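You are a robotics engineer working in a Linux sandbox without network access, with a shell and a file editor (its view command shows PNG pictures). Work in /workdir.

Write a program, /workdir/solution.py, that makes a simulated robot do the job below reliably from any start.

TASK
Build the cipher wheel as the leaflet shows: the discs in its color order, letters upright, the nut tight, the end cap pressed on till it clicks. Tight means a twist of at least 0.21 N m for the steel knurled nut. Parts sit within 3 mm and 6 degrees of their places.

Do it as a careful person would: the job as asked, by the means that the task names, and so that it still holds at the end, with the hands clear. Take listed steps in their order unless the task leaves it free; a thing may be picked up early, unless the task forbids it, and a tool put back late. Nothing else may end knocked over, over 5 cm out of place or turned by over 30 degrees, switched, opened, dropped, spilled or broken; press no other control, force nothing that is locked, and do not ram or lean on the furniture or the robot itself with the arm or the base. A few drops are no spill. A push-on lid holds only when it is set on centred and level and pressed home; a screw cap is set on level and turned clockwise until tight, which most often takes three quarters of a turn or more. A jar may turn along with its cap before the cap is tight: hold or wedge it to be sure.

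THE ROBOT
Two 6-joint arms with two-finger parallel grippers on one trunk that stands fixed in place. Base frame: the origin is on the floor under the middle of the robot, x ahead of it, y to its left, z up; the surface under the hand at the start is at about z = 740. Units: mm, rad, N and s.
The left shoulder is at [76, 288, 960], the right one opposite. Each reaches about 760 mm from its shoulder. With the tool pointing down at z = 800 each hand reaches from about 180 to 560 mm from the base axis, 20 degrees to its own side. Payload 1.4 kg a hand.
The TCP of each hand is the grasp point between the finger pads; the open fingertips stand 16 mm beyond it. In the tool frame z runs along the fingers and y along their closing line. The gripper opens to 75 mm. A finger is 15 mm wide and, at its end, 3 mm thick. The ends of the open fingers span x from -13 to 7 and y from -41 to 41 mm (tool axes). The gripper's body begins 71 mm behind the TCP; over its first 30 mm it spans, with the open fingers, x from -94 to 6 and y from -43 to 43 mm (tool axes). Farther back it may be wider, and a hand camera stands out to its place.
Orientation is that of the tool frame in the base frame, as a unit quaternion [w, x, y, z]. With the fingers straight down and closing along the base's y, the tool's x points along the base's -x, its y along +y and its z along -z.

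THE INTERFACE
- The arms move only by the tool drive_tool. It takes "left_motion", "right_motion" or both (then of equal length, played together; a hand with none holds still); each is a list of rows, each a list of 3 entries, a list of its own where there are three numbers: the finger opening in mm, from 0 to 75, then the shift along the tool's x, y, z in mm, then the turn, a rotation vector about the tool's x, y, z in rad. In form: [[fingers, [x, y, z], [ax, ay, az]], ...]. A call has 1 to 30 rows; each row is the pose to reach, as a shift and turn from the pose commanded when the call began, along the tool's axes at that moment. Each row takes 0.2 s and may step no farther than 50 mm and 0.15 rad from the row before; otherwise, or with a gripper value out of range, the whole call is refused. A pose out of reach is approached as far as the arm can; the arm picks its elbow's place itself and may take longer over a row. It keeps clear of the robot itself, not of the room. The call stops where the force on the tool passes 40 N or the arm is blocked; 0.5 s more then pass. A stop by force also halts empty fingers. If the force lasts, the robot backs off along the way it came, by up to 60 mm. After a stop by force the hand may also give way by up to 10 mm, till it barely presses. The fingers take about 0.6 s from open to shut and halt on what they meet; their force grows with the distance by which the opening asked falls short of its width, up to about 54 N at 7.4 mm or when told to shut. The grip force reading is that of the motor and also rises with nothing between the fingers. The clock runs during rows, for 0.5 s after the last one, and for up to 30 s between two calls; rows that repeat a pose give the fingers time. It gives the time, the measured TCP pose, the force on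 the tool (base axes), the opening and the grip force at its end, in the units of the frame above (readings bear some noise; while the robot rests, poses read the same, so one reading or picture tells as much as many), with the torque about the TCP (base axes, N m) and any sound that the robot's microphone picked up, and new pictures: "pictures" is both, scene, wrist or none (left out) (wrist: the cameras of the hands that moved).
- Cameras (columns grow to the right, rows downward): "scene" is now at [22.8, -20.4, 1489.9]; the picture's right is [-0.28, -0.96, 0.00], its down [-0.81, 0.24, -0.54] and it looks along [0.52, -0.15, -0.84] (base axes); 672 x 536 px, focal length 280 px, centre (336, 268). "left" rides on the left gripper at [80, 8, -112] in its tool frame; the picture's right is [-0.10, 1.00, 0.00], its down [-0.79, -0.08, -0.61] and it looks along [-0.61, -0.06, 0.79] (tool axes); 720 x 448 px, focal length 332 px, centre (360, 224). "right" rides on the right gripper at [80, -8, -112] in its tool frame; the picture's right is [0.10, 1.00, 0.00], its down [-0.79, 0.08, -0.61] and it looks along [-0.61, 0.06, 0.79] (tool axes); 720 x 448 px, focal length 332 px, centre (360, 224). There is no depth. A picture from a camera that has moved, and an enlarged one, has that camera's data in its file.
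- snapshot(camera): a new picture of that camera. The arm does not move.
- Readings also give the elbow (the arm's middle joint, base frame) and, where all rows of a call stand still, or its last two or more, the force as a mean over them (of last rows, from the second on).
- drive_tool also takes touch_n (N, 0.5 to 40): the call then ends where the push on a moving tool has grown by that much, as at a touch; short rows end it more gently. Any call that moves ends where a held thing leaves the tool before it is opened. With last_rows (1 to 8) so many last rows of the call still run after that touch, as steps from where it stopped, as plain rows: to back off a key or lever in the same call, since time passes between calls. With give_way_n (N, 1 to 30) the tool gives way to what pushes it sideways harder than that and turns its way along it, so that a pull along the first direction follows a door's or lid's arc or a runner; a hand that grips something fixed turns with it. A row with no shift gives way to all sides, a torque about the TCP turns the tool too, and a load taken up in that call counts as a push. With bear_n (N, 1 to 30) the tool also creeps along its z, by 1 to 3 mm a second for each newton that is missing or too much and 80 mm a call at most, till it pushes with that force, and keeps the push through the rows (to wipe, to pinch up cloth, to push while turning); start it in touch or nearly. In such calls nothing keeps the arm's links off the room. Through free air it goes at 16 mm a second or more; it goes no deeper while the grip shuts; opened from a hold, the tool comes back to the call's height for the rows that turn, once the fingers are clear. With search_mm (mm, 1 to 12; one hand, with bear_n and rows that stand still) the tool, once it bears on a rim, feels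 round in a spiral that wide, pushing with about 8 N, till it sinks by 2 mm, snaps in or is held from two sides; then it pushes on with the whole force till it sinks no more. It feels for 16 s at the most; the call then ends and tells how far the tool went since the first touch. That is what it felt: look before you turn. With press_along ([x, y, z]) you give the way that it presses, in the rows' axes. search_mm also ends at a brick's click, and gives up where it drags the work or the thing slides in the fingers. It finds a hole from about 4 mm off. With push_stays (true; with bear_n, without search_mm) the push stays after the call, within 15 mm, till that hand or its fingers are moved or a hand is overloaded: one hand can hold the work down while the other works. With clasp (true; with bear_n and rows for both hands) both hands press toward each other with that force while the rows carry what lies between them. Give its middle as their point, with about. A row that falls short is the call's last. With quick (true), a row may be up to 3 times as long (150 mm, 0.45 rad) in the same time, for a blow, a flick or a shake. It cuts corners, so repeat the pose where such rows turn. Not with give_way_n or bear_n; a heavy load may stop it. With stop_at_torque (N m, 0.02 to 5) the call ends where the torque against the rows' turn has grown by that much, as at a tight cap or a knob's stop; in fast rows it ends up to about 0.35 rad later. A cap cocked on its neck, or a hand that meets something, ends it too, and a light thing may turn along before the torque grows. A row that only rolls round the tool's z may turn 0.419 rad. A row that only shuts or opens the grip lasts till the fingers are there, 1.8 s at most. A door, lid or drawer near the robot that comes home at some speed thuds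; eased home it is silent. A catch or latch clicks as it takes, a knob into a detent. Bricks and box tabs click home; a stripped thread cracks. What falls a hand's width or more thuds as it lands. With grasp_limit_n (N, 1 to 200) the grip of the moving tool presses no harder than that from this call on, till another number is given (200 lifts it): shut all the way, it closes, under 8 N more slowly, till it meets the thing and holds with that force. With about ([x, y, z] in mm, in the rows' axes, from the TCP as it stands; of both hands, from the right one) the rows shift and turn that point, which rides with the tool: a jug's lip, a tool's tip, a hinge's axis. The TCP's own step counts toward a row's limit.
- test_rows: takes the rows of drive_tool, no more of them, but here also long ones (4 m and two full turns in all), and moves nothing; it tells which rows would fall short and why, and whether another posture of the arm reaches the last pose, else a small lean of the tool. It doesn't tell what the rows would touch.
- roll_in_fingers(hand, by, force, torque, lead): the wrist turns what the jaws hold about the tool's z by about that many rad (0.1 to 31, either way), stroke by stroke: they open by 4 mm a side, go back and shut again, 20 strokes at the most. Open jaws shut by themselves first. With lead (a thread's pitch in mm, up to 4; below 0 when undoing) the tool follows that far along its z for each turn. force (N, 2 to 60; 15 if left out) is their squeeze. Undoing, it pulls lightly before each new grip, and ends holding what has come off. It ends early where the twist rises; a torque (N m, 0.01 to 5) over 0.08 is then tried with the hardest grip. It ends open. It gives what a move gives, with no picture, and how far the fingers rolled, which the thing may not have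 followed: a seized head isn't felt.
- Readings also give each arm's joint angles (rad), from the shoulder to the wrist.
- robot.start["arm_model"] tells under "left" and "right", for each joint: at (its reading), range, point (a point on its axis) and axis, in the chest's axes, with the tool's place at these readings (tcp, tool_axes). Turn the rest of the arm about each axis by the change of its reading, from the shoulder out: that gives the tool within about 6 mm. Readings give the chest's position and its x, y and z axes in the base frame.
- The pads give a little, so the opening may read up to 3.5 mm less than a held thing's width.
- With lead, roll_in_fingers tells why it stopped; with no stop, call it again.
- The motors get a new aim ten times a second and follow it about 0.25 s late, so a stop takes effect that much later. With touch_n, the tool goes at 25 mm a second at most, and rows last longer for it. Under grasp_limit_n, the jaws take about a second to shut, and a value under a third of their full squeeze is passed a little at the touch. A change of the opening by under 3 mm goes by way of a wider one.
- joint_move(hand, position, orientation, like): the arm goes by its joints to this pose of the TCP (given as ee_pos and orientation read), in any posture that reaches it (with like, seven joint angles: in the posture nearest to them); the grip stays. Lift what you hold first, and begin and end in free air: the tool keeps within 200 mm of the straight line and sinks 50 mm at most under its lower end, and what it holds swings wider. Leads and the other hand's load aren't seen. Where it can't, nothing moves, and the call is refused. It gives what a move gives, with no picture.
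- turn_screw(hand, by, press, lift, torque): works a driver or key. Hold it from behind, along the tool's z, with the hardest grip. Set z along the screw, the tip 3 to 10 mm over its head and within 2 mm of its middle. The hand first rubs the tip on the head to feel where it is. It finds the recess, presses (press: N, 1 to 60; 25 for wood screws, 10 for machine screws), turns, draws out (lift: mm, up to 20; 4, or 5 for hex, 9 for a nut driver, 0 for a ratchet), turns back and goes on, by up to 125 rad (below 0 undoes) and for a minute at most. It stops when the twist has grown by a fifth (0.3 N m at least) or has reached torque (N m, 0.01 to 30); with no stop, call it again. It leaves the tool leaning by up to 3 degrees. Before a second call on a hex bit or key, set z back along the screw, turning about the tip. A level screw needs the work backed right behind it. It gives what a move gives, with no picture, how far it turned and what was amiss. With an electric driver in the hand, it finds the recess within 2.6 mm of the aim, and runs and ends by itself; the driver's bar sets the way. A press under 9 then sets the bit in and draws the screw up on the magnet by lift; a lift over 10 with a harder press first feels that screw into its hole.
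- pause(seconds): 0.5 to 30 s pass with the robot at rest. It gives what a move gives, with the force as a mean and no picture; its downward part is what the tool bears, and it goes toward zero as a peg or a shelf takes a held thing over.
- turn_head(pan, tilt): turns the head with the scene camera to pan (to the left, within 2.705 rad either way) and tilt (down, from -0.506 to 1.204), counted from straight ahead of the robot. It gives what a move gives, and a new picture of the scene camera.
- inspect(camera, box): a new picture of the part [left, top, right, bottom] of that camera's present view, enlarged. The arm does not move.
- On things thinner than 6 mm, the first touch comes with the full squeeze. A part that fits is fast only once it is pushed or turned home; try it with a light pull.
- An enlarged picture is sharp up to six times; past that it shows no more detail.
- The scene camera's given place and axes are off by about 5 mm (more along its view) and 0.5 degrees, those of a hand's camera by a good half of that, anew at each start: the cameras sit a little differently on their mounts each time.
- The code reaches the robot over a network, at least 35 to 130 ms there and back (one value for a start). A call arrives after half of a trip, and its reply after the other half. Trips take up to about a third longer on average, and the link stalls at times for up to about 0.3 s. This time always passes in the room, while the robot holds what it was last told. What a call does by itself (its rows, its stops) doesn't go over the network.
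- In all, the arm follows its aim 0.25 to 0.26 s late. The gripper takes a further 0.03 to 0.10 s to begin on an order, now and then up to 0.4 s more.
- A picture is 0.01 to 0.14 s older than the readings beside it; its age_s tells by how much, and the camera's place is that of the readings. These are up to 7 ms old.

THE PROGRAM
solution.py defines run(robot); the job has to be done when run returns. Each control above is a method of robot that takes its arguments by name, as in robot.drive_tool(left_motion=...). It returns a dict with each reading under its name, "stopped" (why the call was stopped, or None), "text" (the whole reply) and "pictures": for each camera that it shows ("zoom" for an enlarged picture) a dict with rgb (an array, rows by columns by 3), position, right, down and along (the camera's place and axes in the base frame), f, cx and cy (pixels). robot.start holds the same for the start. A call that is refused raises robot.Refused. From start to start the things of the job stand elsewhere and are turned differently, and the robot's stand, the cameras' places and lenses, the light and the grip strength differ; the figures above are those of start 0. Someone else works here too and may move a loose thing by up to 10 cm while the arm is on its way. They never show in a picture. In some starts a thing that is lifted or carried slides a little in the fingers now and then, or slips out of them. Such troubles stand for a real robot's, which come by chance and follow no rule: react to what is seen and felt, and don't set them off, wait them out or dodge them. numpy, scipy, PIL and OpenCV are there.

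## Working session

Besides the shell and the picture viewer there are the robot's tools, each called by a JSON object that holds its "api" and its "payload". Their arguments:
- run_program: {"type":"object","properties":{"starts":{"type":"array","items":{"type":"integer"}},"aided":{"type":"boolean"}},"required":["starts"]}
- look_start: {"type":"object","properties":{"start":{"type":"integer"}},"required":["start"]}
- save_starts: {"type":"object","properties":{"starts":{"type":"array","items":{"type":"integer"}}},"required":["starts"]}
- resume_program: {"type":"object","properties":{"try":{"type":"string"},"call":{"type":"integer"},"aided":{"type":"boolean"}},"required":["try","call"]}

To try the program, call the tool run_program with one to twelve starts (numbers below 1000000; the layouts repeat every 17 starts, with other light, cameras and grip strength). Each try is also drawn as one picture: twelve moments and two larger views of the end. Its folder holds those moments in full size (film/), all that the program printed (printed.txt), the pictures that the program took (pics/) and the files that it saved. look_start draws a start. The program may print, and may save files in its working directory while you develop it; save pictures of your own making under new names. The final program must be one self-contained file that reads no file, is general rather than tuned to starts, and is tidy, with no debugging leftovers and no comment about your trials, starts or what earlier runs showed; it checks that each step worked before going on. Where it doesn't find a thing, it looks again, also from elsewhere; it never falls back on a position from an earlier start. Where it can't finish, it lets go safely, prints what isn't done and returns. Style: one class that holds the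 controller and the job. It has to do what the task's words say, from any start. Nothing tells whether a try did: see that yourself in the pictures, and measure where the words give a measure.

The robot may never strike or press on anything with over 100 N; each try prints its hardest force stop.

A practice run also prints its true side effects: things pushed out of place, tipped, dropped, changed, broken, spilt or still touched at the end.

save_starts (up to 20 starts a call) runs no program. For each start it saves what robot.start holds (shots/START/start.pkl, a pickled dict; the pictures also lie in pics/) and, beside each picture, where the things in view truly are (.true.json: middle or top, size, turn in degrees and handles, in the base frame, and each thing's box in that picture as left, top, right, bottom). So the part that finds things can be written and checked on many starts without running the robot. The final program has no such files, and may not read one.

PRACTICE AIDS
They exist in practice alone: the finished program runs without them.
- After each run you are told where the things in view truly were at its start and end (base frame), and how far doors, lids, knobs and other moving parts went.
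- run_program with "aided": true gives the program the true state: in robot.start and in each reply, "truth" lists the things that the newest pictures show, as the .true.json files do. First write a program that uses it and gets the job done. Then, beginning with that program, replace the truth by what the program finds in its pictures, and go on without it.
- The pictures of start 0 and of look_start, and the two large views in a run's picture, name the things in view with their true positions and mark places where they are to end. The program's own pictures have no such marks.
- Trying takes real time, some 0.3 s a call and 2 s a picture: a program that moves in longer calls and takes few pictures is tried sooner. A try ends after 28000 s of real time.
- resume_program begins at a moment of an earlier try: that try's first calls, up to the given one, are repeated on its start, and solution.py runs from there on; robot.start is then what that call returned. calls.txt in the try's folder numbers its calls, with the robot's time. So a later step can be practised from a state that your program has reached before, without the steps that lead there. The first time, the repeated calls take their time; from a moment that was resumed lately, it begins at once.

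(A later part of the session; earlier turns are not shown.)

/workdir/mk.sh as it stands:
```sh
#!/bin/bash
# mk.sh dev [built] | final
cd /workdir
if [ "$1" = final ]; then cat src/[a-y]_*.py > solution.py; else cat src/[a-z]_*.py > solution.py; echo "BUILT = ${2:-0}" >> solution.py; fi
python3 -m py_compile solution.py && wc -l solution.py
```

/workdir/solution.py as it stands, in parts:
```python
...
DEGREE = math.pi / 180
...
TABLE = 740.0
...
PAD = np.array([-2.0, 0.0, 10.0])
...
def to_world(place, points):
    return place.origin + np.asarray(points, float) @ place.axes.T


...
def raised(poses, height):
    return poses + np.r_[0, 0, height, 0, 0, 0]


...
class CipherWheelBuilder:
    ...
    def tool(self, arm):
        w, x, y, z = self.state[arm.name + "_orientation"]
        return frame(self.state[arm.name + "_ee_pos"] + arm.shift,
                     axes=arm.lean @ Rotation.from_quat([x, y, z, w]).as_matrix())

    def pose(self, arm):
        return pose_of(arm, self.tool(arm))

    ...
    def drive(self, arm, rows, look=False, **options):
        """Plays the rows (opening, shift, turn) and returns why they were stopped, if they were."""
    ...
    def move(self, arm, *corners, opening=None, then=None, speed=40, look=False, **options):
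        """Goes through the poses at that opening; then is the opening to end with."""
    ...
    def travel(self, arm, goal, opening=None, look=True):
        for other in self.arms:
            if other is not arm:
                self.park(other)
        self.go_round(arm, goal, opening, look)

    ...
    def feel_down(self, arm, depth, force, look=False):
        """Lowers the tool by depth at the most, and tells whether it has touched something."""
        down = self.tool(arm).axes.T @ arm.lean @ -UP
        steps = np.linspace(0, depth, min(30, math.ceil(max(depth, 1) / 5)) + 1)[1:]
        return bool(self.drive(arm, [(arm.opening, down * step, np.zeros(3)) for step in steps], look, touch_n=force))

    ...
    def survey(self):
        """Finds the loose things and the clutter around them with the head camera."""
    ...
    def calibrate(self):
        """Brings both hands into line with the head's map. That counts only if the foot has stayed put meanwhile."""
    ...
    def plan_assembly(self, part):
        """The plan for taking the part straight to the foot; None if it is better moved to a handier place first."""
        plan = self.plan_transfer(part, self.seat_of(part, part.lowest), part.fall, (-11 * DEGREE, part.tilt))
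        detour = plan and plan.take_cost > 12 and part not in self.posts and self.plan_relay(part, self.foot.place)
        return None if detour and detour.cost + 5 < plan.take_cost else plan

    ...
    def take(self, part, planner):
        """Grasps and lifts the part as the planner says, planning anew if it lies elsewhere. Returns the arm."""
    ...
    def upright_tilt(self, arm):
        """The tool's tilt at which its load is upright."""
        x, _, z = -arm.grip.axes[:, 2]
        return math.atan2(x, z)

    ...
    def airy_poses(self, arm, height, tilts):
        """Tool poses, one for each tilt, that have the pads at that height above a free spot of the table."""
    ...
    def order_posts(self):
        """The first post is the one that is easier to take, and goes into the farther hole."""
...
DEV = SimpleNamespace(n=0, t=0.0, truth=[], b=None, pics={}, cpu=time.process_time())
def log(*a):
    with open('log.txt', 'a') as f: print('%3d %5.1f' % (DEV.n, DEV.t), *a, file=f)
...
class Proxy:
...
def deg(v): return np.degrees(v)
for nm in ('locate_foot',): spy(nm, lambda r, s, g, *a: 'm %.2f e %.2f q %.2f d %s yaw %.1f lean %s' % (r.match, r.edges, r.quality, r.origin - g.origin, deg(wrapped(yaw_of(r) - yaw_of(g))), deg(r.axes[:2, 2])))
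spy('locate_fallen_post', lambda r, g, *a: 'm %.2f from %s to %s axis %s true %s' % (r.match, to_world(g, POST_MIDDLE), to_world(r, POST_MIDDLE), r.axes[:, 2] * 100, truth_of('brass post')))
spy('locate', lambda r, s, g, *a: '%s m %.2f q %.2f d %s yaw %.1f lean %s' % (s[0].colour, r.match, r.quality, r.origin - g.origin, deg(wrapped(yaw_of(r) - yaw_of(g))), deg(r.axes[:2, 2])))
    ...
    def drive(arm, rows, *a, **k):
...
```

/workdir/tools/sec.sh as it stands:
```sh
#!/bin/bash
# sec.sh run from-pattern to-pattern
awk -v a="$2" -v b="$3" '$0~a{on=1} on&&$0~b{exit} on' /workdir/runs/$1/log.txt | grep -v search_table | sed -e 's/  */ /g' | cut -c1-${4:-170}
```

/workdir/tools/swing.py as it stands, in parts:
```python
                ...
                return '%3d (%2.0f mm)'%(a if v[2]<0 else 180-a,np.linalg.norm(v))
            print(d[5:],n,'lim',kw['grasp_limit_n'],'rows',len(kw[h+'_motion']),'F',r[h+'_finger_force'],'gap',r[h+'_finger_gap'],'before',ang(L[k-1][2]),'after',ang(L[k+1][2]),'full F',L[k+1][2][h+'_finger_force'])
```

```bash
cd /workdir; for d in runs/030_*; do echo $d; grep -E '!!|EXP|hangs|Trace|leant|find_swung' $d/log.txt | cut -c1-190; done
```

```text
runs/030_start3000
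 37 105.9 EXP drop first post 3 15
 38 111.5 !! peek the first post has slipped out of the fingers
 60 186.7     hangs at 14.070699553429485 tool tilt 14.680715456161062 [([606.0, -164.0, 799.0], 0, 71.0), ([379.0, -216.0, 815.0], 3, -43.0)]
 62 193.7     find_swung_post ends 0.34 alpha 10.5 0.6s
 62 193.7     hangs at 10.578762512428883 tool tilt 24.730028894952806 [([606.0, -164.0, 799.0], 0, 71.0), ([468.0, -190.0, 862.0], 14, 70.0)]
 79 229.2 EXP drop second post 2 7
 80 231.6 !! grasp the second post has slipped out of the fingers
runs/030_start3001
 14  51.1 !! calibrate the foot has been moved
 38 143.2 EXP drop first post 5 13
 39 148.0 !! peek the first post has slipped out of the fingers
 54 200.0      drive r 17  [312.3  70.8 869.9] gap 12.9 F [-0.4, -1.9, 1.3] M [0.0, -0.03, 0.01]  ["right hand out of reach, approached as far as the arm can: row 17 (row 17: the arm would m
 55 200.8      drive r 9 {'touch_n': 4} [312.3  71.1 869.2] gap 12.9 F [0.0, -0.7, 0.6] M [0.0, -0.01, -0.02]  ["right hand out of reach, approached as far as the arm can: row 1 (row 1: the 
 56 202.4      drive r 3  [313.3  72.1 866.5] gap 13.7 F [0.8, -3.2, 0.5] M [0.04, -0.05, -0.03]  ['the right forearm leant on something, up to 9 N']
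 57 206.6      drive r 18  [319.6  64.7 868.1] gap 13.7 F [-1.2, -2.0, -1.0] M [0.01, -0.08, -0.01]  ['the right forearm leant on something, up to 6 N']
 60 211.7     hangs at -32.666547511211434 tool tilt 15.689344233352658 [([291.0, 82.0, 848.0], 143, 167.0), ([417.0, -170.0, 799.0], 0, 79.0)]
 61 216.7     find_swung_post ends 0.52 alpha -20.5 0.6s
 67 230.3     hangs at 13.12793781606132 tool tilt 15.33230478875666 [([294.0, 93.0, 822.0], 146, 158.0), ([417.0, -170.0, 799.0], 0, 79.0)]
 68 234.1     find_swung_post ends 0.54 alpha -18.5 0.6s
 74 247.0     hangs at 13.946717839438483 tool tilt 14.784168541580451 [([296.0, 89.0, 821.0], 151, 157.0), ([417.0, -170.0, 799.0], 0, 79.0)]
 75 250.7     find_swung_post ends 0.48 alpha -15.0 0.5s
 75 250.7     hangs at -14.612912158131032 tool tilt 24.62217710779368 [([322.0, 97.0, 866.0], 143, 69.0), ([417.0, -170.0, 799.0], 0, 79.0)]
 78 260.6 !! line_up the first post has turned in the fingers
 90 294.3     hangs at 15.288019143395273 tool tilt 15.270913822756764 [([294.0, 89.0, 819.0], 152, 158.0), ([417.0, -170.0, 799.0], 0, 79.0)]
 91 298.1     find_swung_post ends 0.37 alpha -34.2 0.6s
 98 314.8     hangs at 10.454965917013368 tool tilt 14.987785692435562 [([323.0, 77.0, 811.0], 163, 176.0), ([417.0, -170.0, 799.0], 0, 79.0)]
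 99 319.1     find_swung_post ends 0.37 alpha 52.7 0.6s
105 331.8     hangs at 14.126993167708651 tool tilt 15.02915929901057 [([317.0, 88.0, 809.0], 160, 79.0), ([417.0, -170.0, 799.0], 0, 79.0)]
106 333.5     find_swung_post ends 0.45 alpha -7.0 0.5s
106 333.5     hangs at -6.78301728518642 tool tilt 24.944034305596233 [([318.0, 89.0, 874.0], 150, 70.0), ([417.0, -170.0, 799.0], 0, 79.0)]
174 435.4 EXP drop second post 2 14
175 440.0 !! peek the second post has slipped out of the fingers
196 511.4     hangs at 55.70966070688321 tool tilt 15.397360542410631 [([448.0, 0.0, 800.0], 180, -49.0), ([297.0, 46.0, 811.0], 111, 128.0)]
197 513.1     find_swung_post ends 0.16 alpha 70.5 0.4s
203 526.1     hangs at 29.738858445068693 tool tilt 15.175500780272086 [([448.0, 0.0, 800.0], 180, -49.0), ([299.0, 49.0, 812.0], 116, 123.0)]
204 527.9     find_swung_post ends 0.08 alpha 79.2 0.5s
210 540.5     hangs at 30.600815574962585 tool tilt 14.125296656161193 [([448.0, 0.0, 800.0], 180, -49.0), ([302.0, 53.0, 802.0], 136, 108.0)]
211 542.3     find_swung_post ends 0.00 alpha 60.0 0.6s
211 542.3     hangs at 58.73992276776339 tool tilt 24.539522610829906 [([448.0, 0.0, 800.0], 180, -49.0), ([299.0, 62.0, 860.0], 146, 96.0)]
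235 665.6     hangs at 3.465449433325557 tool tilt 15.19210953244328 [([448.0, 0.0, 800.0], 180, -49.0), ([329.0, 88.0, 810.0], 150, -93.0)]
236 669.4     find_swung_post ends 0.44 alpha -9.2 0.7s
236 669.4     hangs at -8.575625481471107 tool tilt 24.452015437465928 [([448.0, 0.0, 800.0], 180, -49.0), ([333.0, 56.0, 859.0], 141, 179.0)]
238 679.0 !! line_up the second post has turned in the fingers
251 715.6     hangs at 7.513704636240189 tool tilt 14.696945560628764 [([448.0, 0.0, 800.0], 180, -49.0), ([320.0, 67.0, 815.0], 165, 144.0)]
252 717.8     find_swung_post ends 0.62 alpha 11.3 0.7s
252 717.8     hangs at 11.256220424756929 tool tilt 24.60017572975204 [([448.0, 0.0, 800.0], 180, -49.0), ([326.0, 63.0, 859.0], 155, 174.0)]
267 767.1 !! add the second post is not seen in its place
282 838.1 !! grasp the fingers have not closed on the second post
runs/030_start3003
 20  81.5 EXP drop first post 1 20
 21  88.7 !! peek the first post has slipped out of the fingers
 34 130.4 !! grasp the right arm was stopped on its way (stopped in row 2 (right hand): the force on the tool passed its limit at 45 N (the readings are from after the stop); the commanded p
 47 173.1 !! grasp the fingers have not closed on the first post
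 60 213.0 !! grasp the right arm was stopped on its way (stopped in row 2 (right hand): the force on the tool passed its limit at 44 N (the readings are from after the stop); the commanded p
 80 270.7 !! swivel the first post has slipped out of the fingers
101 329.4     hangs at -9.577256842341216 tool tilt 14.819747313667435 [([412.0, -199.0, 799.0], 0, 95.0), ([282.0, -104.0, 822.0], 34, -102.0)]
102 335.9     find_swung_post ends 0.51 alpha -20.0 0.6s
109 352.1     hangs at 10.720951132475754 tool tilt 14.632063870136133 [([412.0, -199.0, 799.0], 0, 95.0), ([509.0, -157.0, 810.0], 12, 63.0)]
110 356.1     find_swung_post ends 0.40 alpha 1.7 0.4s
110 356.1     hangs at 2.1751294810941166 tool tilt 24.659099621880316 [([412.0, -199.0, 799.0], 0, 95.0), ([516.0, -183.0, 870.0], 23, 160.0)]
121 380.8 EXP drop second post 6 18
122 387.4 !! peek the second post has slipped out of the fingers
139 492.8 !! require the second post is not to be seen
155 621.9 !! require the second post is not to be seen
172 751.0 !! fetch no hand brings the second post to the foot
181 788.9 !! fetch no hand brings the second post to the foot
189 815.5 !! fetch no hand brings the second post to the foot
197 842.9 !! fetch no hand brings the second post to the foot
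runs/030_start3004
 18  75.9 EXP drop first post 9 16
 19  82.3 !! peek the first post has slipped out of the fingers
 42 152.3     hangs at 38.066985669674445 tool tilt 14.825426086321897 [([471.0, 256.0, 806.0], 58, 70.0), ([390.0, -166.0, 799.0], 0, 78.0)]
 43 153.8     find_swung_post ends 0.17 alpha 65.3 0.6s
 49 169.0     hangs at 21.6683528096825 tool tilt 15.025609344698852 [([475.0, 256.0, 804.0], 52, 67.0), ([390.0, -166.0, 799.0], 0, 78.0)]
 50 170.6     find_swung_post ends 0.25 alpha 80.0 0.6s
 56 185.5     hangs at 30.711996422364795 tool tilt 15.179529535769797 [([478.0, 256.0, 803.0], 48, 65.0), ([390.0, -166.0, 799.0], 0, 78.0)]
 57 187.1     find_swung_post ends 0.11 alpha 64.7 0.7s
 57 187.1     hangs at 66.75884089853487 tool tilt 24.932104229450452 [([481.0, 257.0, 868.0], 38, 62.0), ([390.0, -166.0, 799.0], 0, 78.0)]
 74 243.4     hangs at 1.788865449929858 tool tilt 14.62346719548862 [([506.0, 271.0, 822.0], 161, 21.0), ([390.0, -166.0, 799.0], 0, 78.0)]
 75 247.6     find_swung_post ends 0.46 alpha -31.7 0.6s
 81 261.8     hangs at 20.469937032173682 tool tilt 15.34490413852623 [([472.0, 238.0, 810.0], 157, -164.0), ([390.0, -166.0, 799.0], 0, 78.0)]
 82 265.4     find_swung_post ends 0.33 alpha 50.5 0.6s
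 88 277.4     hangs at 19.095517840101206 tool tilt 15.38212422276307 [([509.0, 254.0, 810.0], 176, 117.0), ([390.0, -166.0, 799.0], 0, 78.0)]
 89 278.9     find_swung_post ends 0.42 alpha 17.7 0.5s
 89 278.9     hangs at 16.80025352536995 tool tilt 24.591858049335706 [([511.0, 253.0, 877.0], 167, 116.0), ([390.0, -166.0, 799.0], 0, 78.0)]
106 320.4     hangs at 28.20551217177603 tool tilt 15.668383192958913 [([452.0, 4.0, 800.0], 180, 63.0), ([494.0, 255.0, 806.0], 16, 155.0)]
107 322.0     find_swung_post ends 0.19 alpha 31.2 0.4s
107 322.0     hangs at 32.08219853418985 tool tilt 24.715381468763265 [([452.0, 4.0, 800.0], 180, 63.0), ([495.0, 255.0, 856.0], 7, 156.0)]
runs/030_start3005
 59 171.2 EXP drop second post 6 18
 60 176.9 !! peek the second post has slipped out of the fingers
 89 273.4     hangs at -18.106895476853932 tool tilt 14.597683771770582 [([328.0, 7.0, 807.0], 38, -4.0), ([382.0, 132.0, 800.0], 0, 143.0)]
 90 279.5     find_swung_post ends 0.42 alpha -32.2 0.6s
 96 295.5     hangs at 15.339319613354416 tool tilt 15.020773972806042 [([352.0, 23.0, 814.0], 10, 21.0), ([382.0, 132.0, 800.0], 0, 143.0)]
 97 299.0     find_swung_post ends 0.12 alpha 6.2 0.4s
 97 299.0     hangs at 11.483770362853528 tool tilt 24.835807394906407 [([346.0, 21.0, 855.0], 0, 101.0), ([382.0, 132.0, 800.0], 0, 143.0)]
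runs/030_start3006
 35 110.6 EXP drop first post 7 21
 36 118.1 !! peek the first post has slipped out of the fingers
 58 189.2     hangs at 15.122153918843466 tool tilt 14.846235095062514 [([384.0, -193.0, 812.0], 31, -113.0), ([571.0, -270.0, 799.0], 0, 76.0)]
 59 193.1     find_swung_post ends 0.35 alpha -32.8 0.5s
 65 208.0     hangs at 19.640278792161336 tool tilt 15.675313308052667 [([382.0, -251.0, 814.0], 16, -145.0), ([571.0, -270.0, 799.0], 0, 76.0)]
 66 210.9     find_swung_post ends 0.21 alpha 42.8 0.4s
 72 221.5     hangs at 19.270301627310726 tool tilt 15.441252838598643 [([384.0, -213.0, 814.0], 4, 161.0), ([571.0, -270.0, 799.0], 0, 76.0)]
 73 223.1     find_swung_post ends 0.17 alpha 19.7 0.4s
 73 223.1     hangs at 18.90943651018271 tool tilt 24.742627160590544 [([386.0, -212.0, 862.0], 13, 160.0), ([571.0, -270.0, 799.0], 0, 76.0)]
 99 275.6 !! sight the foot is not where it was seen
122 355.6     hangs at 45.28809726800109 tool tilt 16.11878729061097 [([482.0, -191.0, 809.0], 144, 54.0), ([571.0, -270.0, 799.0], 0, 76.0)]
123 358.1     find_swung_post ends 0.41 alpha 60.0 0.4s
129 371.0     hangs at 18.609246097014914 tool tilt 15.413654828700961 [([500.0, -183.0, 812.0], 178, 48.0), ([571.0, -270.0, 799.0], 0, 76.0)]
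130 372.7     find_swung_post ends 0.15 alpha 22.5 0.7s
130 372.7     hangs at 22.361780444866515 tool tilt 24.508148539968257 [([502.0, -181.0, 853.0], 173, 48.0), ([571.0, -270.0, 799.0], 0, 76.0)]
```

```bash
cd /workdir; for d in 3001 3003 3004 3005 3006; do echo $d; grep -E 'plan (left|right|None)|locate_fallen_post| - grasp' runs/030_start$d/log.txt | grep -B2 ' - grasp' | grep -A1 -B1 locate_fallen | cut -c1-200 | grep -v '^--' | head -12; done; bash tools/sec.sh 030_start3003 'grasp right first post' '!! grasp' 220 | tail -8
```

```text
3001
 48 173.8     plan right cost 43.1 tilt 0 take yaw 86
 49 181.2     locate_fallen_post m 0.65 from [481.  -66.8 746.7] to [475.6 -62.  758.3] axis [  8.5 -96.8 -23.4] true [([470.0, -69.0, 757.0], 77, -125.0), ([417.0, -170.0, 799.0], 0, 79.0)] 4.0s
 49 181.2  - grasp right first post
183 468.8     plan right cost 95.5 tilt -5 take yaw -80
185 478.0     locate_fallen_post m 0.74 from [391.  -74.  746.8] to [382.9 -63.9 756.4] axis [ 29.4 -92.9 -22.4] true [([448.0, 0.0, 800.0], 180, -49.0), ([381.0, -73.0, 759.0], 74, 39.0)] 5.5s
185 478.0  - grasp right second post
221 594.3     plan left cost 16.2 tilt 15 take yaw -16
224 635.4     locate_fallen_post m 0.66 from [359.4  70.8 749.4] to [352.1  74.1 747.6] axis [-96.4  26.4   0.6] true [([448.0, 0.0, 800.0], 180, -49.0), ([350.0, 67.0, 747.0], 90, -105.0)] 6.3s
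224 635.4  - grasp left second post
277 810.6     plan left cost 5.9 tilt 5 take yaw -7
279 826.0     locate_fallen_post m 0.54 from [373.4 -19.4 808.6] to [376.1  -9.5 809. ] axis [-13.4   8.7  98.7] true [([448.0, 0.0, 800.0], 180, -49.0), ([387.0, -19.0, 764.0], 90, -88.0)] 7.5s
279 826.0  - grasp left second post
3003
 30 113.8     plan right cost 25.9 tilt 15 take yaw -18
 31 119.9     locate_fallen_post m 0.61 from [ 350.7 -245.7  746.9] to [ 339.  -240.7  753.6] axis [-95.1  29.7  -8.8] true [([410.0, -200.0, 799.0], 0, 90.0), ([350.0, -233.0, 753.0], 98, 72.0)] 5.9s
 31 119.9  - grasp right first post
 43 158.1     plan right cost 7.3 tilt 15 take yaw -20
 44 164.9     locate_fallen_post m 0.50 from [ 361.4 -244.4  756.1] to [ 361.6 -243.7  755.9] axis [-91.1  32.   26. ] true [([411.0, -200.0, 799.0], 0, 94.0), ([355.0, -231.0, 753.0], 98, 58.0)] 4.0s
 44 164.9  - grasp right first post
 55 197.1     plan right cost 55.3 tilt 10 take yaw -22
 57 204.7     locate_fallen_post m 0.58 from [ 354.7 -243.2  746.9] to [ 342.8 -236.8  755.5] axis [-93.5  34.9  -7.1] true [([411.0, -200.0, 799.0], 0, 94.0), ([355.0, -231.0, 753.0], 98, 58.0)] 4.1s
 57 204.7  - grasp right first post
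 69 234.7     plan right cost 76.0 tilt 10 take yaw -22
 70 243.5     locate_fallen_post m 0.56 from [ 356.  -240.4  746.9] to [ 348.6 -235.9  749.4] axis [-93.1  35.1 -10.1] true [([412.0, -199.0, 799.0], 0, 95.0), ([356.0, -229.0, 753.0], 98, 34.0)] 3.9s
 70 243.5  - grasp right first post
3004
 29 112.3     plan left cost 44.4 tilt 0 take yaw -168
 31 119.5     locate_fallen_post m 0.55 from [386.3 -71.8 746.5] to [390.6 -73.6 742.6] axis [-98.6 -14.4   8.3] true [([388.0, -63.0, 747.0], 90, -78.0), ([390.0, -166.0, 799.0], 0, 78.0)] 5.1s
 31 119.5  - grasp left first post
 62 203.8     plan left cost 33.4 tilt 15 take yaw -58
 63 216.0     locate_fallen_post m 0.59 from [431.7 251.3 750.8] to [444.7 256.2 740.5] axis [-55.7  83.1  -0.7] true [([452.0, 283.0, 747.0], 90, 34.0), ([390.0, -166.0, 799.0], 0, 78.0)] 4.7s
 63 216.0  - grasp left first post
3005
 74 228.0     plan left cost 25.2 tilt -5 take yaw -56
 78 244.2     locate_fallen_post m 0.72 from [400.6  63.9 765.1] to [398.2  68.6 763.3] axis [-55.6  82.8   7.3] true [([397.0, 68.0, 762.0], 86, 40.0), ([382.0, 132.0, 800.0], 0, 143.0)] 4.9s
 78 244.2  - grasp left second post
3006
 45 147.1     plan right cost 12.6 tilt 30 take yaw -32
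 46 154.1     locate_fallen_post m 0.56 from [ 472.2 -187.4  746.7] to [ 482.3 -194.9  739.4] axis [-85.8  51.3  -0. ] true [([474.0, -181.0, 747.0], 90, 58.0), ([571.0, -270.0, 799.0], 0, 76.0)] 5.3s
 46 154.1  - grasp right first post
109 309.9     plan right cost 226.1 tilt -5 take yaw 138
110 317.9     locate_fallen_post m 0.64 from [ 471.4 -111.1  750.9] to [ 469.9 -107.6  765.8] axis [-70.1  71.   -6.8] true [([474.0, -95.0, 764.0], 90, -136.0), ([571.0, -270.0, 799.0], 0, 76.0)] 4.3
110 317.9  - grasp right first post
 31 119.9 showing 0.20 0.0s
 31 119.9 showing 0.19 0.0s
 31 119.9 locate_fallen_post m 0.61 from [ 350.7 -245.7 746.9] to [ 339. -240.7 753.6] axis [-95.1 29.7 -8.8] true [([410.0, -200.0, 799.0], 0, 90.0), ([350.0, -233.0, 753.0], 98, 72.0)] 5.9s
 31 119.9 - grasp right first post
 32 126.8 drive r 2 [ 305.9 -224.7 792.2] gap 30.1 F [1.4, -0.3, -0.8] M [0.0, -0.01, 0.01] 
 33 128.9 drive r 7 {'touch_n': 4} [ 306.2 -221.6 759.9] gap 30.1 F [0.3, 0.0, 1.6] M [0.03, 0.04, 0.0] 
 33 128.9 locate brass m 0.60 q 0.80 d [ 0.5 1.3 -2.8] yaw 0.2 lean [-54.6 16.9] 0.2s
 34 130.4 drive r 2 [ 307.8 -220.8 764.4] gap 0.0 F [-1.1, 0.3, 3.3] M [0.05, -0.01, 0.03] stopped in row 2 (right hand): the force on the tool passed its limit at 45 N (the readings are from after the stop); the command
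```

```bash
cd /workdir; ./mk.sh dev; cat >> solution.py <<'E'
def HOOK(b):
    start = int(os.getcwd().split('start')[-1]); Z = np.zeros(3)
    def experiment(part):
        arm = b.take(part, lambda: b.plan_assembly(part))
        def rep(tag):
            pad = to_world(b.tool(arm), PAD) - arm.shift
            t = min([t for t in DEV.truth if 'brass post' in t['name']], key=lambda t: np.linalg.norm(t['centre'] - pad))
            log('EXP', tag, 'tool %.0f' % deg(b.pose(arm)[4]), 'pad z %.1f' % (to_world(b.tool(arm), PAD)[2] - TABLE), 'tilt', t['tilt'], 'low %.1f' % (t['centre'][2] - 53.15 * abs(math.cos(t['tilt'] * DEGREE)) - TABLE), t['centre'], 'F', b.state[arm.name + '_force'], 'grip', b.state[arm.name + '_finger_force'])
        tilts = np.linspace(b.upright_tilt(arm), -60 * DEGREE, 7)
        poses = b.airy_poses(arm, np.linalg.norm(arm.grip.origin - PAD), tilts)
        b.travel(arm, raised(poses[0], 25)); rep('above')
        b.feel_down(arm, 45, 4, True); rep('touch')
        b.drive(arm, [(0, Z, Z)] * 3, True, grasp_limit_n=1); rep('light')
        for mode, order in (('step', poses), ('step', poses[::-1])):
            for a, c in zip(order, order[1:]):
                b.move(arm, b.pose(arm) + c - a, speed=20, look=True); rep(mode)
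                b.feel_down(arm, 10, 2, True); rep(' touch')
    def build():
        b.survey(); b.calibrate(); b.order_posts()
        try: experiment(b.posts[0])
        except RuntimeError as e: log('EXP', e)
    b.build = build
E
grep -A12 'swivel right' runs/030_start3006/log.txt | head -9 | cut -c1-150
```

```text
1971 solution.py
 50 165.9  - swivel right
 51 173.9      drive r 18  [ 366.1 -216.1  890. ] gap 12.9 F [-1.3, -1.2, -1.3] M [0.0, 0.01, -0.03]  
 52 176.6      drive r 10  [ 382.4 -201.1  861.8] gap 12.9 F [-1.0, 0.2, -1.2] M [0.08, 0.04, 0.01]  
 53 178.8      drive r 9 {'touch_n': 4} [ 383.1 -202.6  835.5] gap 12.9 F [-0.4, 1.6, -0.9] M [-0.05, 0.01, -0.06] TOUCH row 8  
 54 180.0      drive r 3  [ 382.8 -202.5  835.3] gap 13.5 F [1.9, -0.7, 0.3] M [-0.01, -0.03, -0.02]  
 55 184.2      drive r 18  [ 384.8 -210.8  833.1] gap 13.5 F [0.9, 1.1, -0.8] M [-0.05, -0.01, -0.03]  
 56 186.6      drive r 6  [ 385.8 -214.8  830.5] gap 13.5 F [1.2, 0.2, 0.4] M [0.0, 0.02, -0.01]  
 57 188.0      drive r 1  [ 386.2 -215.   831.6] gap 12.9 F [0.0, 0.3, -0.8] M [0.01, 0.03, -0.02]  
 58 189.2      drive r 3  [ 385.9 -214.4  855.9] gap 12.9 F [-0.3, -0.7, -2.4] M [-0.01, -0.02, -0.02]  
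```

{"api": "run_program", "payload": {"starts": [3004,3006], "aided": true}}

```text
start 3004: the program ran to its end; ended at 130 s after 46 calls; force stops 0; side effects: cipher post1 is still touched; picture: runs/031_start3004/film.png
truly, at the start (base frame, mm): green iron foot middle [414.0, 14.0, 810.0], turned -16.0 degrees; blue cipher disc middle [257.0, -117.0, 746.0], turned 67.0 degrees; yellow cipher disc middle [377.0, 323.0, 746.0], turned -19.0 degrees; red cipher disc middle [215.0, 298.0, 746.0], turned -163.0 degrees; white cipher disc middle [188.0, 73.0, 746.0], turned 162.0 degrees; purple cipher disc middle [408.0, 128.0, 746.0], turned -118.0 degrees; orange cipher disc middle [284.0, 131.0, 746.0], turned 18.0 degrees; teal cipher disc middle [288.0, 236.0, 746.0], turned 99.0 degrees; brass post middle [398.0, -118.0, 799.0], turned 80.0 degrees; brass post middle [390.0, -165.0, 799.0], turned 80.0 degrees; maple bridge middle [294.0, 2.0, 745.0], turned 102.0 degrees; steel knurled nut middle [217.0, 137.0, 747.0], turned 92.0 degrees; white end cap middle [224.0, 232.0, 750.0], turned -16.0 degrees; brass thumb nut middle [275.0, 344.0, 747.0], turned 90.0 degrees; letter block middle [330.0, 390.0, 756.0], turned -87.0 degrees; post holder middle [394.0, -141.0, 748.0], turned -100.0 degrees
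truly, at the end (base frame, mm): green iron foot middle [414.0, 14.0, 810.0], turned -16.0 degrees; blue cipher disc middle [257.0, -117.0, 746.0], turned 67.0 degrees; yellow cipher disc middle [377.0, 323.0, 746.0], turned -19.0 degrees; red cipher disc middle [215.0, 298.0, 746.0], turned -163.0 degrees; white cipher disc middle [188.0, 73.0, 746.0], turned 162.0 degrees; purple cipher disc middle [408.0, 128.0, 746.0], turned -118.0 degrees; orange cipher disc middle [284.0, 131.0, 746.0], turned 18.0 degrees; teal cipher disc middle [288.0, 236.0, 746.0], turned 99.0 degrees; brass post middle [346.0, -104.0, 771.0], turned -141.0 degrees; brass post middle [393.0, -167.0, 799.0], turned 74.0 degrees; maple bridge middle [294.0, 2.0, 745.0], turned 102.0 degrees; steel knurled nut middle [217.0, 137.0, 747.0], turned 92.0 degrees; white end cap middle [224.0, 232.0, 750.0], turned -16.0 degrees; post holder middle [399.0, -144.0, 748.0], turned -106.0 degrees; red stamp handle middle [210.0, 520.0, 768.0], turned -90.0 degrees; brass thumb nut middle [255.0, 398.0, 747.0], turned 90.0 degrees
truly, parts that move: crayon case lid turns from 0 (shut) to 115 (open) degrees: -0 at the start, -0 to -0 on the way, -0 at the end; hole punch lever turns from 0 (shut) to 27 (open) degrees: -0 at the start, -0 to -0 on the way, -0 at the end

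start 3006: the program ran to its end; ended at 50 s after 12 calls; force stops 0; side effects: none; picture: runs/031_start3006/film.png
truly, at the start (base frame, mm): green iron foot middle [615.0, -14.0, 810.0], turned -20.0 degrees; blue cipher disc middle [452.0, -265.0, 746.0], turned 60.0 degrees; yellow cipher disc middle [557.0, 143.0, 746.0], turned -105.0 degrees; red cipher disc middle [398.0, 165.0, 746.0], turned -170.0 degrees; white cipher disc middle [547.0, -123.0, 746.0], turned 149.0 degrees; purple cipher disc middle [458.0, 83.0, 746.0], turned -85.0 degrees; orange cipher disc middle [459.0, -184.0, 746.0], turned -89.0 degrees; teal cipher disc middle [500.0, 14.0, 746.0], turned 2.0 degrees; brass post middle [582.0, -223.0, 799.0], turned 76.0 degrees; brass post middle [571.0, -270.0, 799.0], turned 76.0 degrees; maple bridge middle [375.0, 2.0, 745.0], turned -107.0 degrees; steel knurled nut middle [604.0, 211.0, 747.0], turned 60.0 degrees; white end cap middle [435.0, -126.0, 750.0], turned 11.0 degrees; red stamp handle middle [410.0, 420.0, 768.0], turned -90.0 degrees; letter block middle [425.0, 550.0, 756.0], turned -90.0 degrees; letter frame middle [474.0, 420.0, 765.0], turned -90.0 degrees
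truly, at the end (base frame, mm): green iron foot middle [615.0, -14.0, 810.0], turned -20.0 degrees; blue cipher disc middle [452.0, -265.0, 746.0], turned 60.0 degrees; yellow cipher disc middle [557.0, 143.0, 746.0], turned -105.0 degrees; red cipher disc middle [398.0, 165.0, 746.0], turned -170.0 degrees; white cipher disc middle [547.0, -123.0, 746.0], turned 149.0 degrees; purple cipher disc middle [458.0, 83.0, 746.0], turned -85.0 degrees; orange cipher disc middle [459.0, -184.0, 746.0], turned -89.0 degrees; teal cipher disc middle [500.0, 14.0, 746.0], turned 2.0 degrees; brass post middle [582.0, -223.0, 799.0], turned 76.0 degrees; brass post middle [571.0, -270.0, 799.0], turned 76.0 degrees; maple bridge middle [375.0, 2.0, 745.0], turned -107.0 degrees; steel knurled nut middle [604.0, 211.0, 747.0], turned 60.0 degrees; white end cap middle [435.0, -126.0, 750.0], turned 11.0 degrees; red stamp handle middle [410.0, 420.0, 768.0], turned -90.0 degrees; letter block middle [425.0, 550.0, 756.0], turned -90.0 degrees; letter frame middle [474.0, 420.0, 765.0], turned -90.0 degrees
Traceback (most recent call last):
  File "solution.py", line 1934, in run
    b.build()
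    ~~~~~~~^^
  File "solution.py", line 1991, in build
    try: experiment(b.posts[0])
         ~~~~~~~~~~^^^^^^^^^^^^
  File "solution.py", line 1980, in experiment
    tilts = np.linspace(b.upright_tilt(arm), -60 * DEGREE, 7)
                        ~~~~~~~~~~~~~~^^^^^
  File "solution.py", line 1441, in upright_tilt
    x, _, z = -arm.grip.axes[:, 2]
               ^^^^^^^^
AttributeError: 'NoneType' object has no attribute 'grip'
```

```bash
cd /workdir; grep -h -E "EXP|Trace|Error" runs/031_start*/log.txt | cut -c10-150
```

```text
 EXP above tool 15 pad z 114.4 tilt 1 low 22.9 [324.0, -92.0, 816.0] F [0.9, 0.7, -1.1] grip 58.8
 EXP touch tool 15 pad z 91.1 tilt 1 low -0.1 [323.0, -91.0, 793.0] F [-0.2, 0.1, 0.1] grip 59.1
 EXP light tool 15 pad z 91.2 tilt 1 low -0.1 [323.0, -91.0, 793.0] F [-2.0, -1.8, -1.5] grip 5.6
 EXP step tool 3 pad z 91.1 tilt 2 low -0.1 [323.0, -91.0, 793.0] F [0.3, -1.2, -0.3] grip 4.9
 EXP  touch tool 3 pad z 90.4 tilt 2 low -0.1 [323.0, -91.0, 793.0] F [-1.3, 0.0, 0.5] grip 4.7
 EXP step tool -9 pad z 90.4 tilt 11 low 1.8 [327.0, -94.0, 794.0] F [-0.2, -0.6, -0.9] grip 5.1
 EXP  touch tool -10 pad z 89.0 tilt 11 low 0.8 [327.0, -94.0, 793.0] F [0.4, -0.3, -1.2] grip 4.3
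 EXP step tool -22 pad z 87.7 tilt 22 low 4.7 [332.0, -96.0, 794.0] F [0.6, -0.6, -0.5] grip 4.9
 EXP  touch tool -22 pad z 82.9 tilt 25 low 1.8 [333.0, -98.0, 790.0] F [0.3, -0.8, -1.2] grip 4.2
 EXP step tool -34 pad z 81.6 tilt 37 low 10.6 [338.0, -101.0, 793.0] F [-0.4, 0.8, -0.3] grip 4.7
 EXP  touch tool -34 pad z 72.3 tilt 38 low 2.1 [338.0, -101.0, 784.0] F [-1.1, 0.3, 0.8] grip 4.5
 EXP step tool -46 pad z 69.9 tilt 47 low 7.8 [343.0, -104.0, 784.0] F [-0.3, -1.5, -0.9] grip 4.7
 EXP  touch tool -46 pad z 62.3 tilt 48 low 1.4 [344.0, -104.0, 777.0] F [-0.3, 0.9, -1.4] grip 4.9
 EXP step tool -52 pad z 60.8 tilt 50 low 1.8 [344.0, -104.0, 776.0] F [0.6, -1.1, -1.0] grip 5.0
 EXP  touch tool -52 pad z 60.7 tilt 50 low 1.8 [344.0, -105.0, 776.0] F [-1.7, -0.5, 0.5] grip 4.8
 EXP step tool -41 pad z 63.9 tilt 47 low 1.8 [342.0, -102.0, 778.0] F [0.1, 1.1, -0.5] grip 5.3
 EXP  touch tool -41 pad z 61.9 tilt 49 low 2.1 [343.0, -102.0, 777.0] F [-0.3, 0.3, -0.3] grip 5.0
 EXP step tool -29 pad z 62.6 tilt 48 low 2.4 [343.0, -102.0, 778.0] F [0.1, 1.6, -1.4] grip 5.3
 EXP  touch tool -28 pad z 60.0 tilt 50 low 1.8 [343.0, -103.0, 776.0] F [0.2, 0.9, -1.4] grip 4.7
 EXP step tool -16 pad z 61.7 tilt 48 low 1.4 [344.0, -102.0, 777.0] F [-0.1, -0.1, -1.4] grip 4.7
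 EXP  touch tool -16 pad z 60.6 tilt 50 low 2.8 [344.0, -103.0, 777.0] F [0.3, -0.4, -2.3] grip 5.1
 EXP step tool -4 pad z 62.0 tilt 48 low 1.4 [343.0, -103.0, 777.0] F [-0.6, -0.7, -0.9] grip 4.7
 EXP  touch tool -3 pad z 60.6 tilt 52 low 4.3 [344.0, -104.0, 777.0] F [-0.5, 0.3, -2.0] grip 4.9
 EXP step tool 9 pad z 62.9 tilt 48 low 1.4 [344.0, -104.0, 777.0] F [-0.8, -0.7, -0.4] grip 5.0
 EXP  touch tool 10 pad z 57.0 tilt 55 low 3.5 [345.0, -105.0, 774.0] F [-0.8, -0.3, -2.4] grip 4.9
 EXP step tool 22 pad z 57.3 tilt 54 low 2.8 [346.0, -104.0, 774.0] F [-0.7, -0.4, -0.4] grip 5.2
 EXP  touch tool 22 pad z 53.7 tilt 57 low 2.1 [346.0, -104.0, 771.0] F [-0.9, 0.1, -2.3] grip 4.9
 Traceback (most recent call last):
Error: 'NoneType' object has no attribute 'grip'
```

```bash
cd /workdir && wc -l src/*.py && cat mk.sh && cp -r src src_v8 && ls runs | tail -20
```

```text
    89 src/a_head.py
   336 src/b_vision.py
   263 src/c_find.py
   169 src/d_plan.py
   977 src/e_job.py
   136 src/z_dev.py
  1970 total
#!/bin/bash
# mk.sh dev [built] | final
cd /workdir
if [ "$1" = final ]; then cat src/[a-y]_*.py > solution.py; else cat src/[a-z]_*.py > solution.py; echo "BUILT = ${2:-0}" >> solution.py; fi
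python3 -m py_compile solution.py && wc -l solution.py
025_start3005
026_start3000
026_start3001
026_start3002
026_start3003
026_start3004
026_start3005
027_start3004
028_start3000
028_start3005
029_start3000
029_start3004
030_start3000
030_start3001
030_start3003
030_start3004
030_start3005
030_start3006
031_start3004
031_start3006
```

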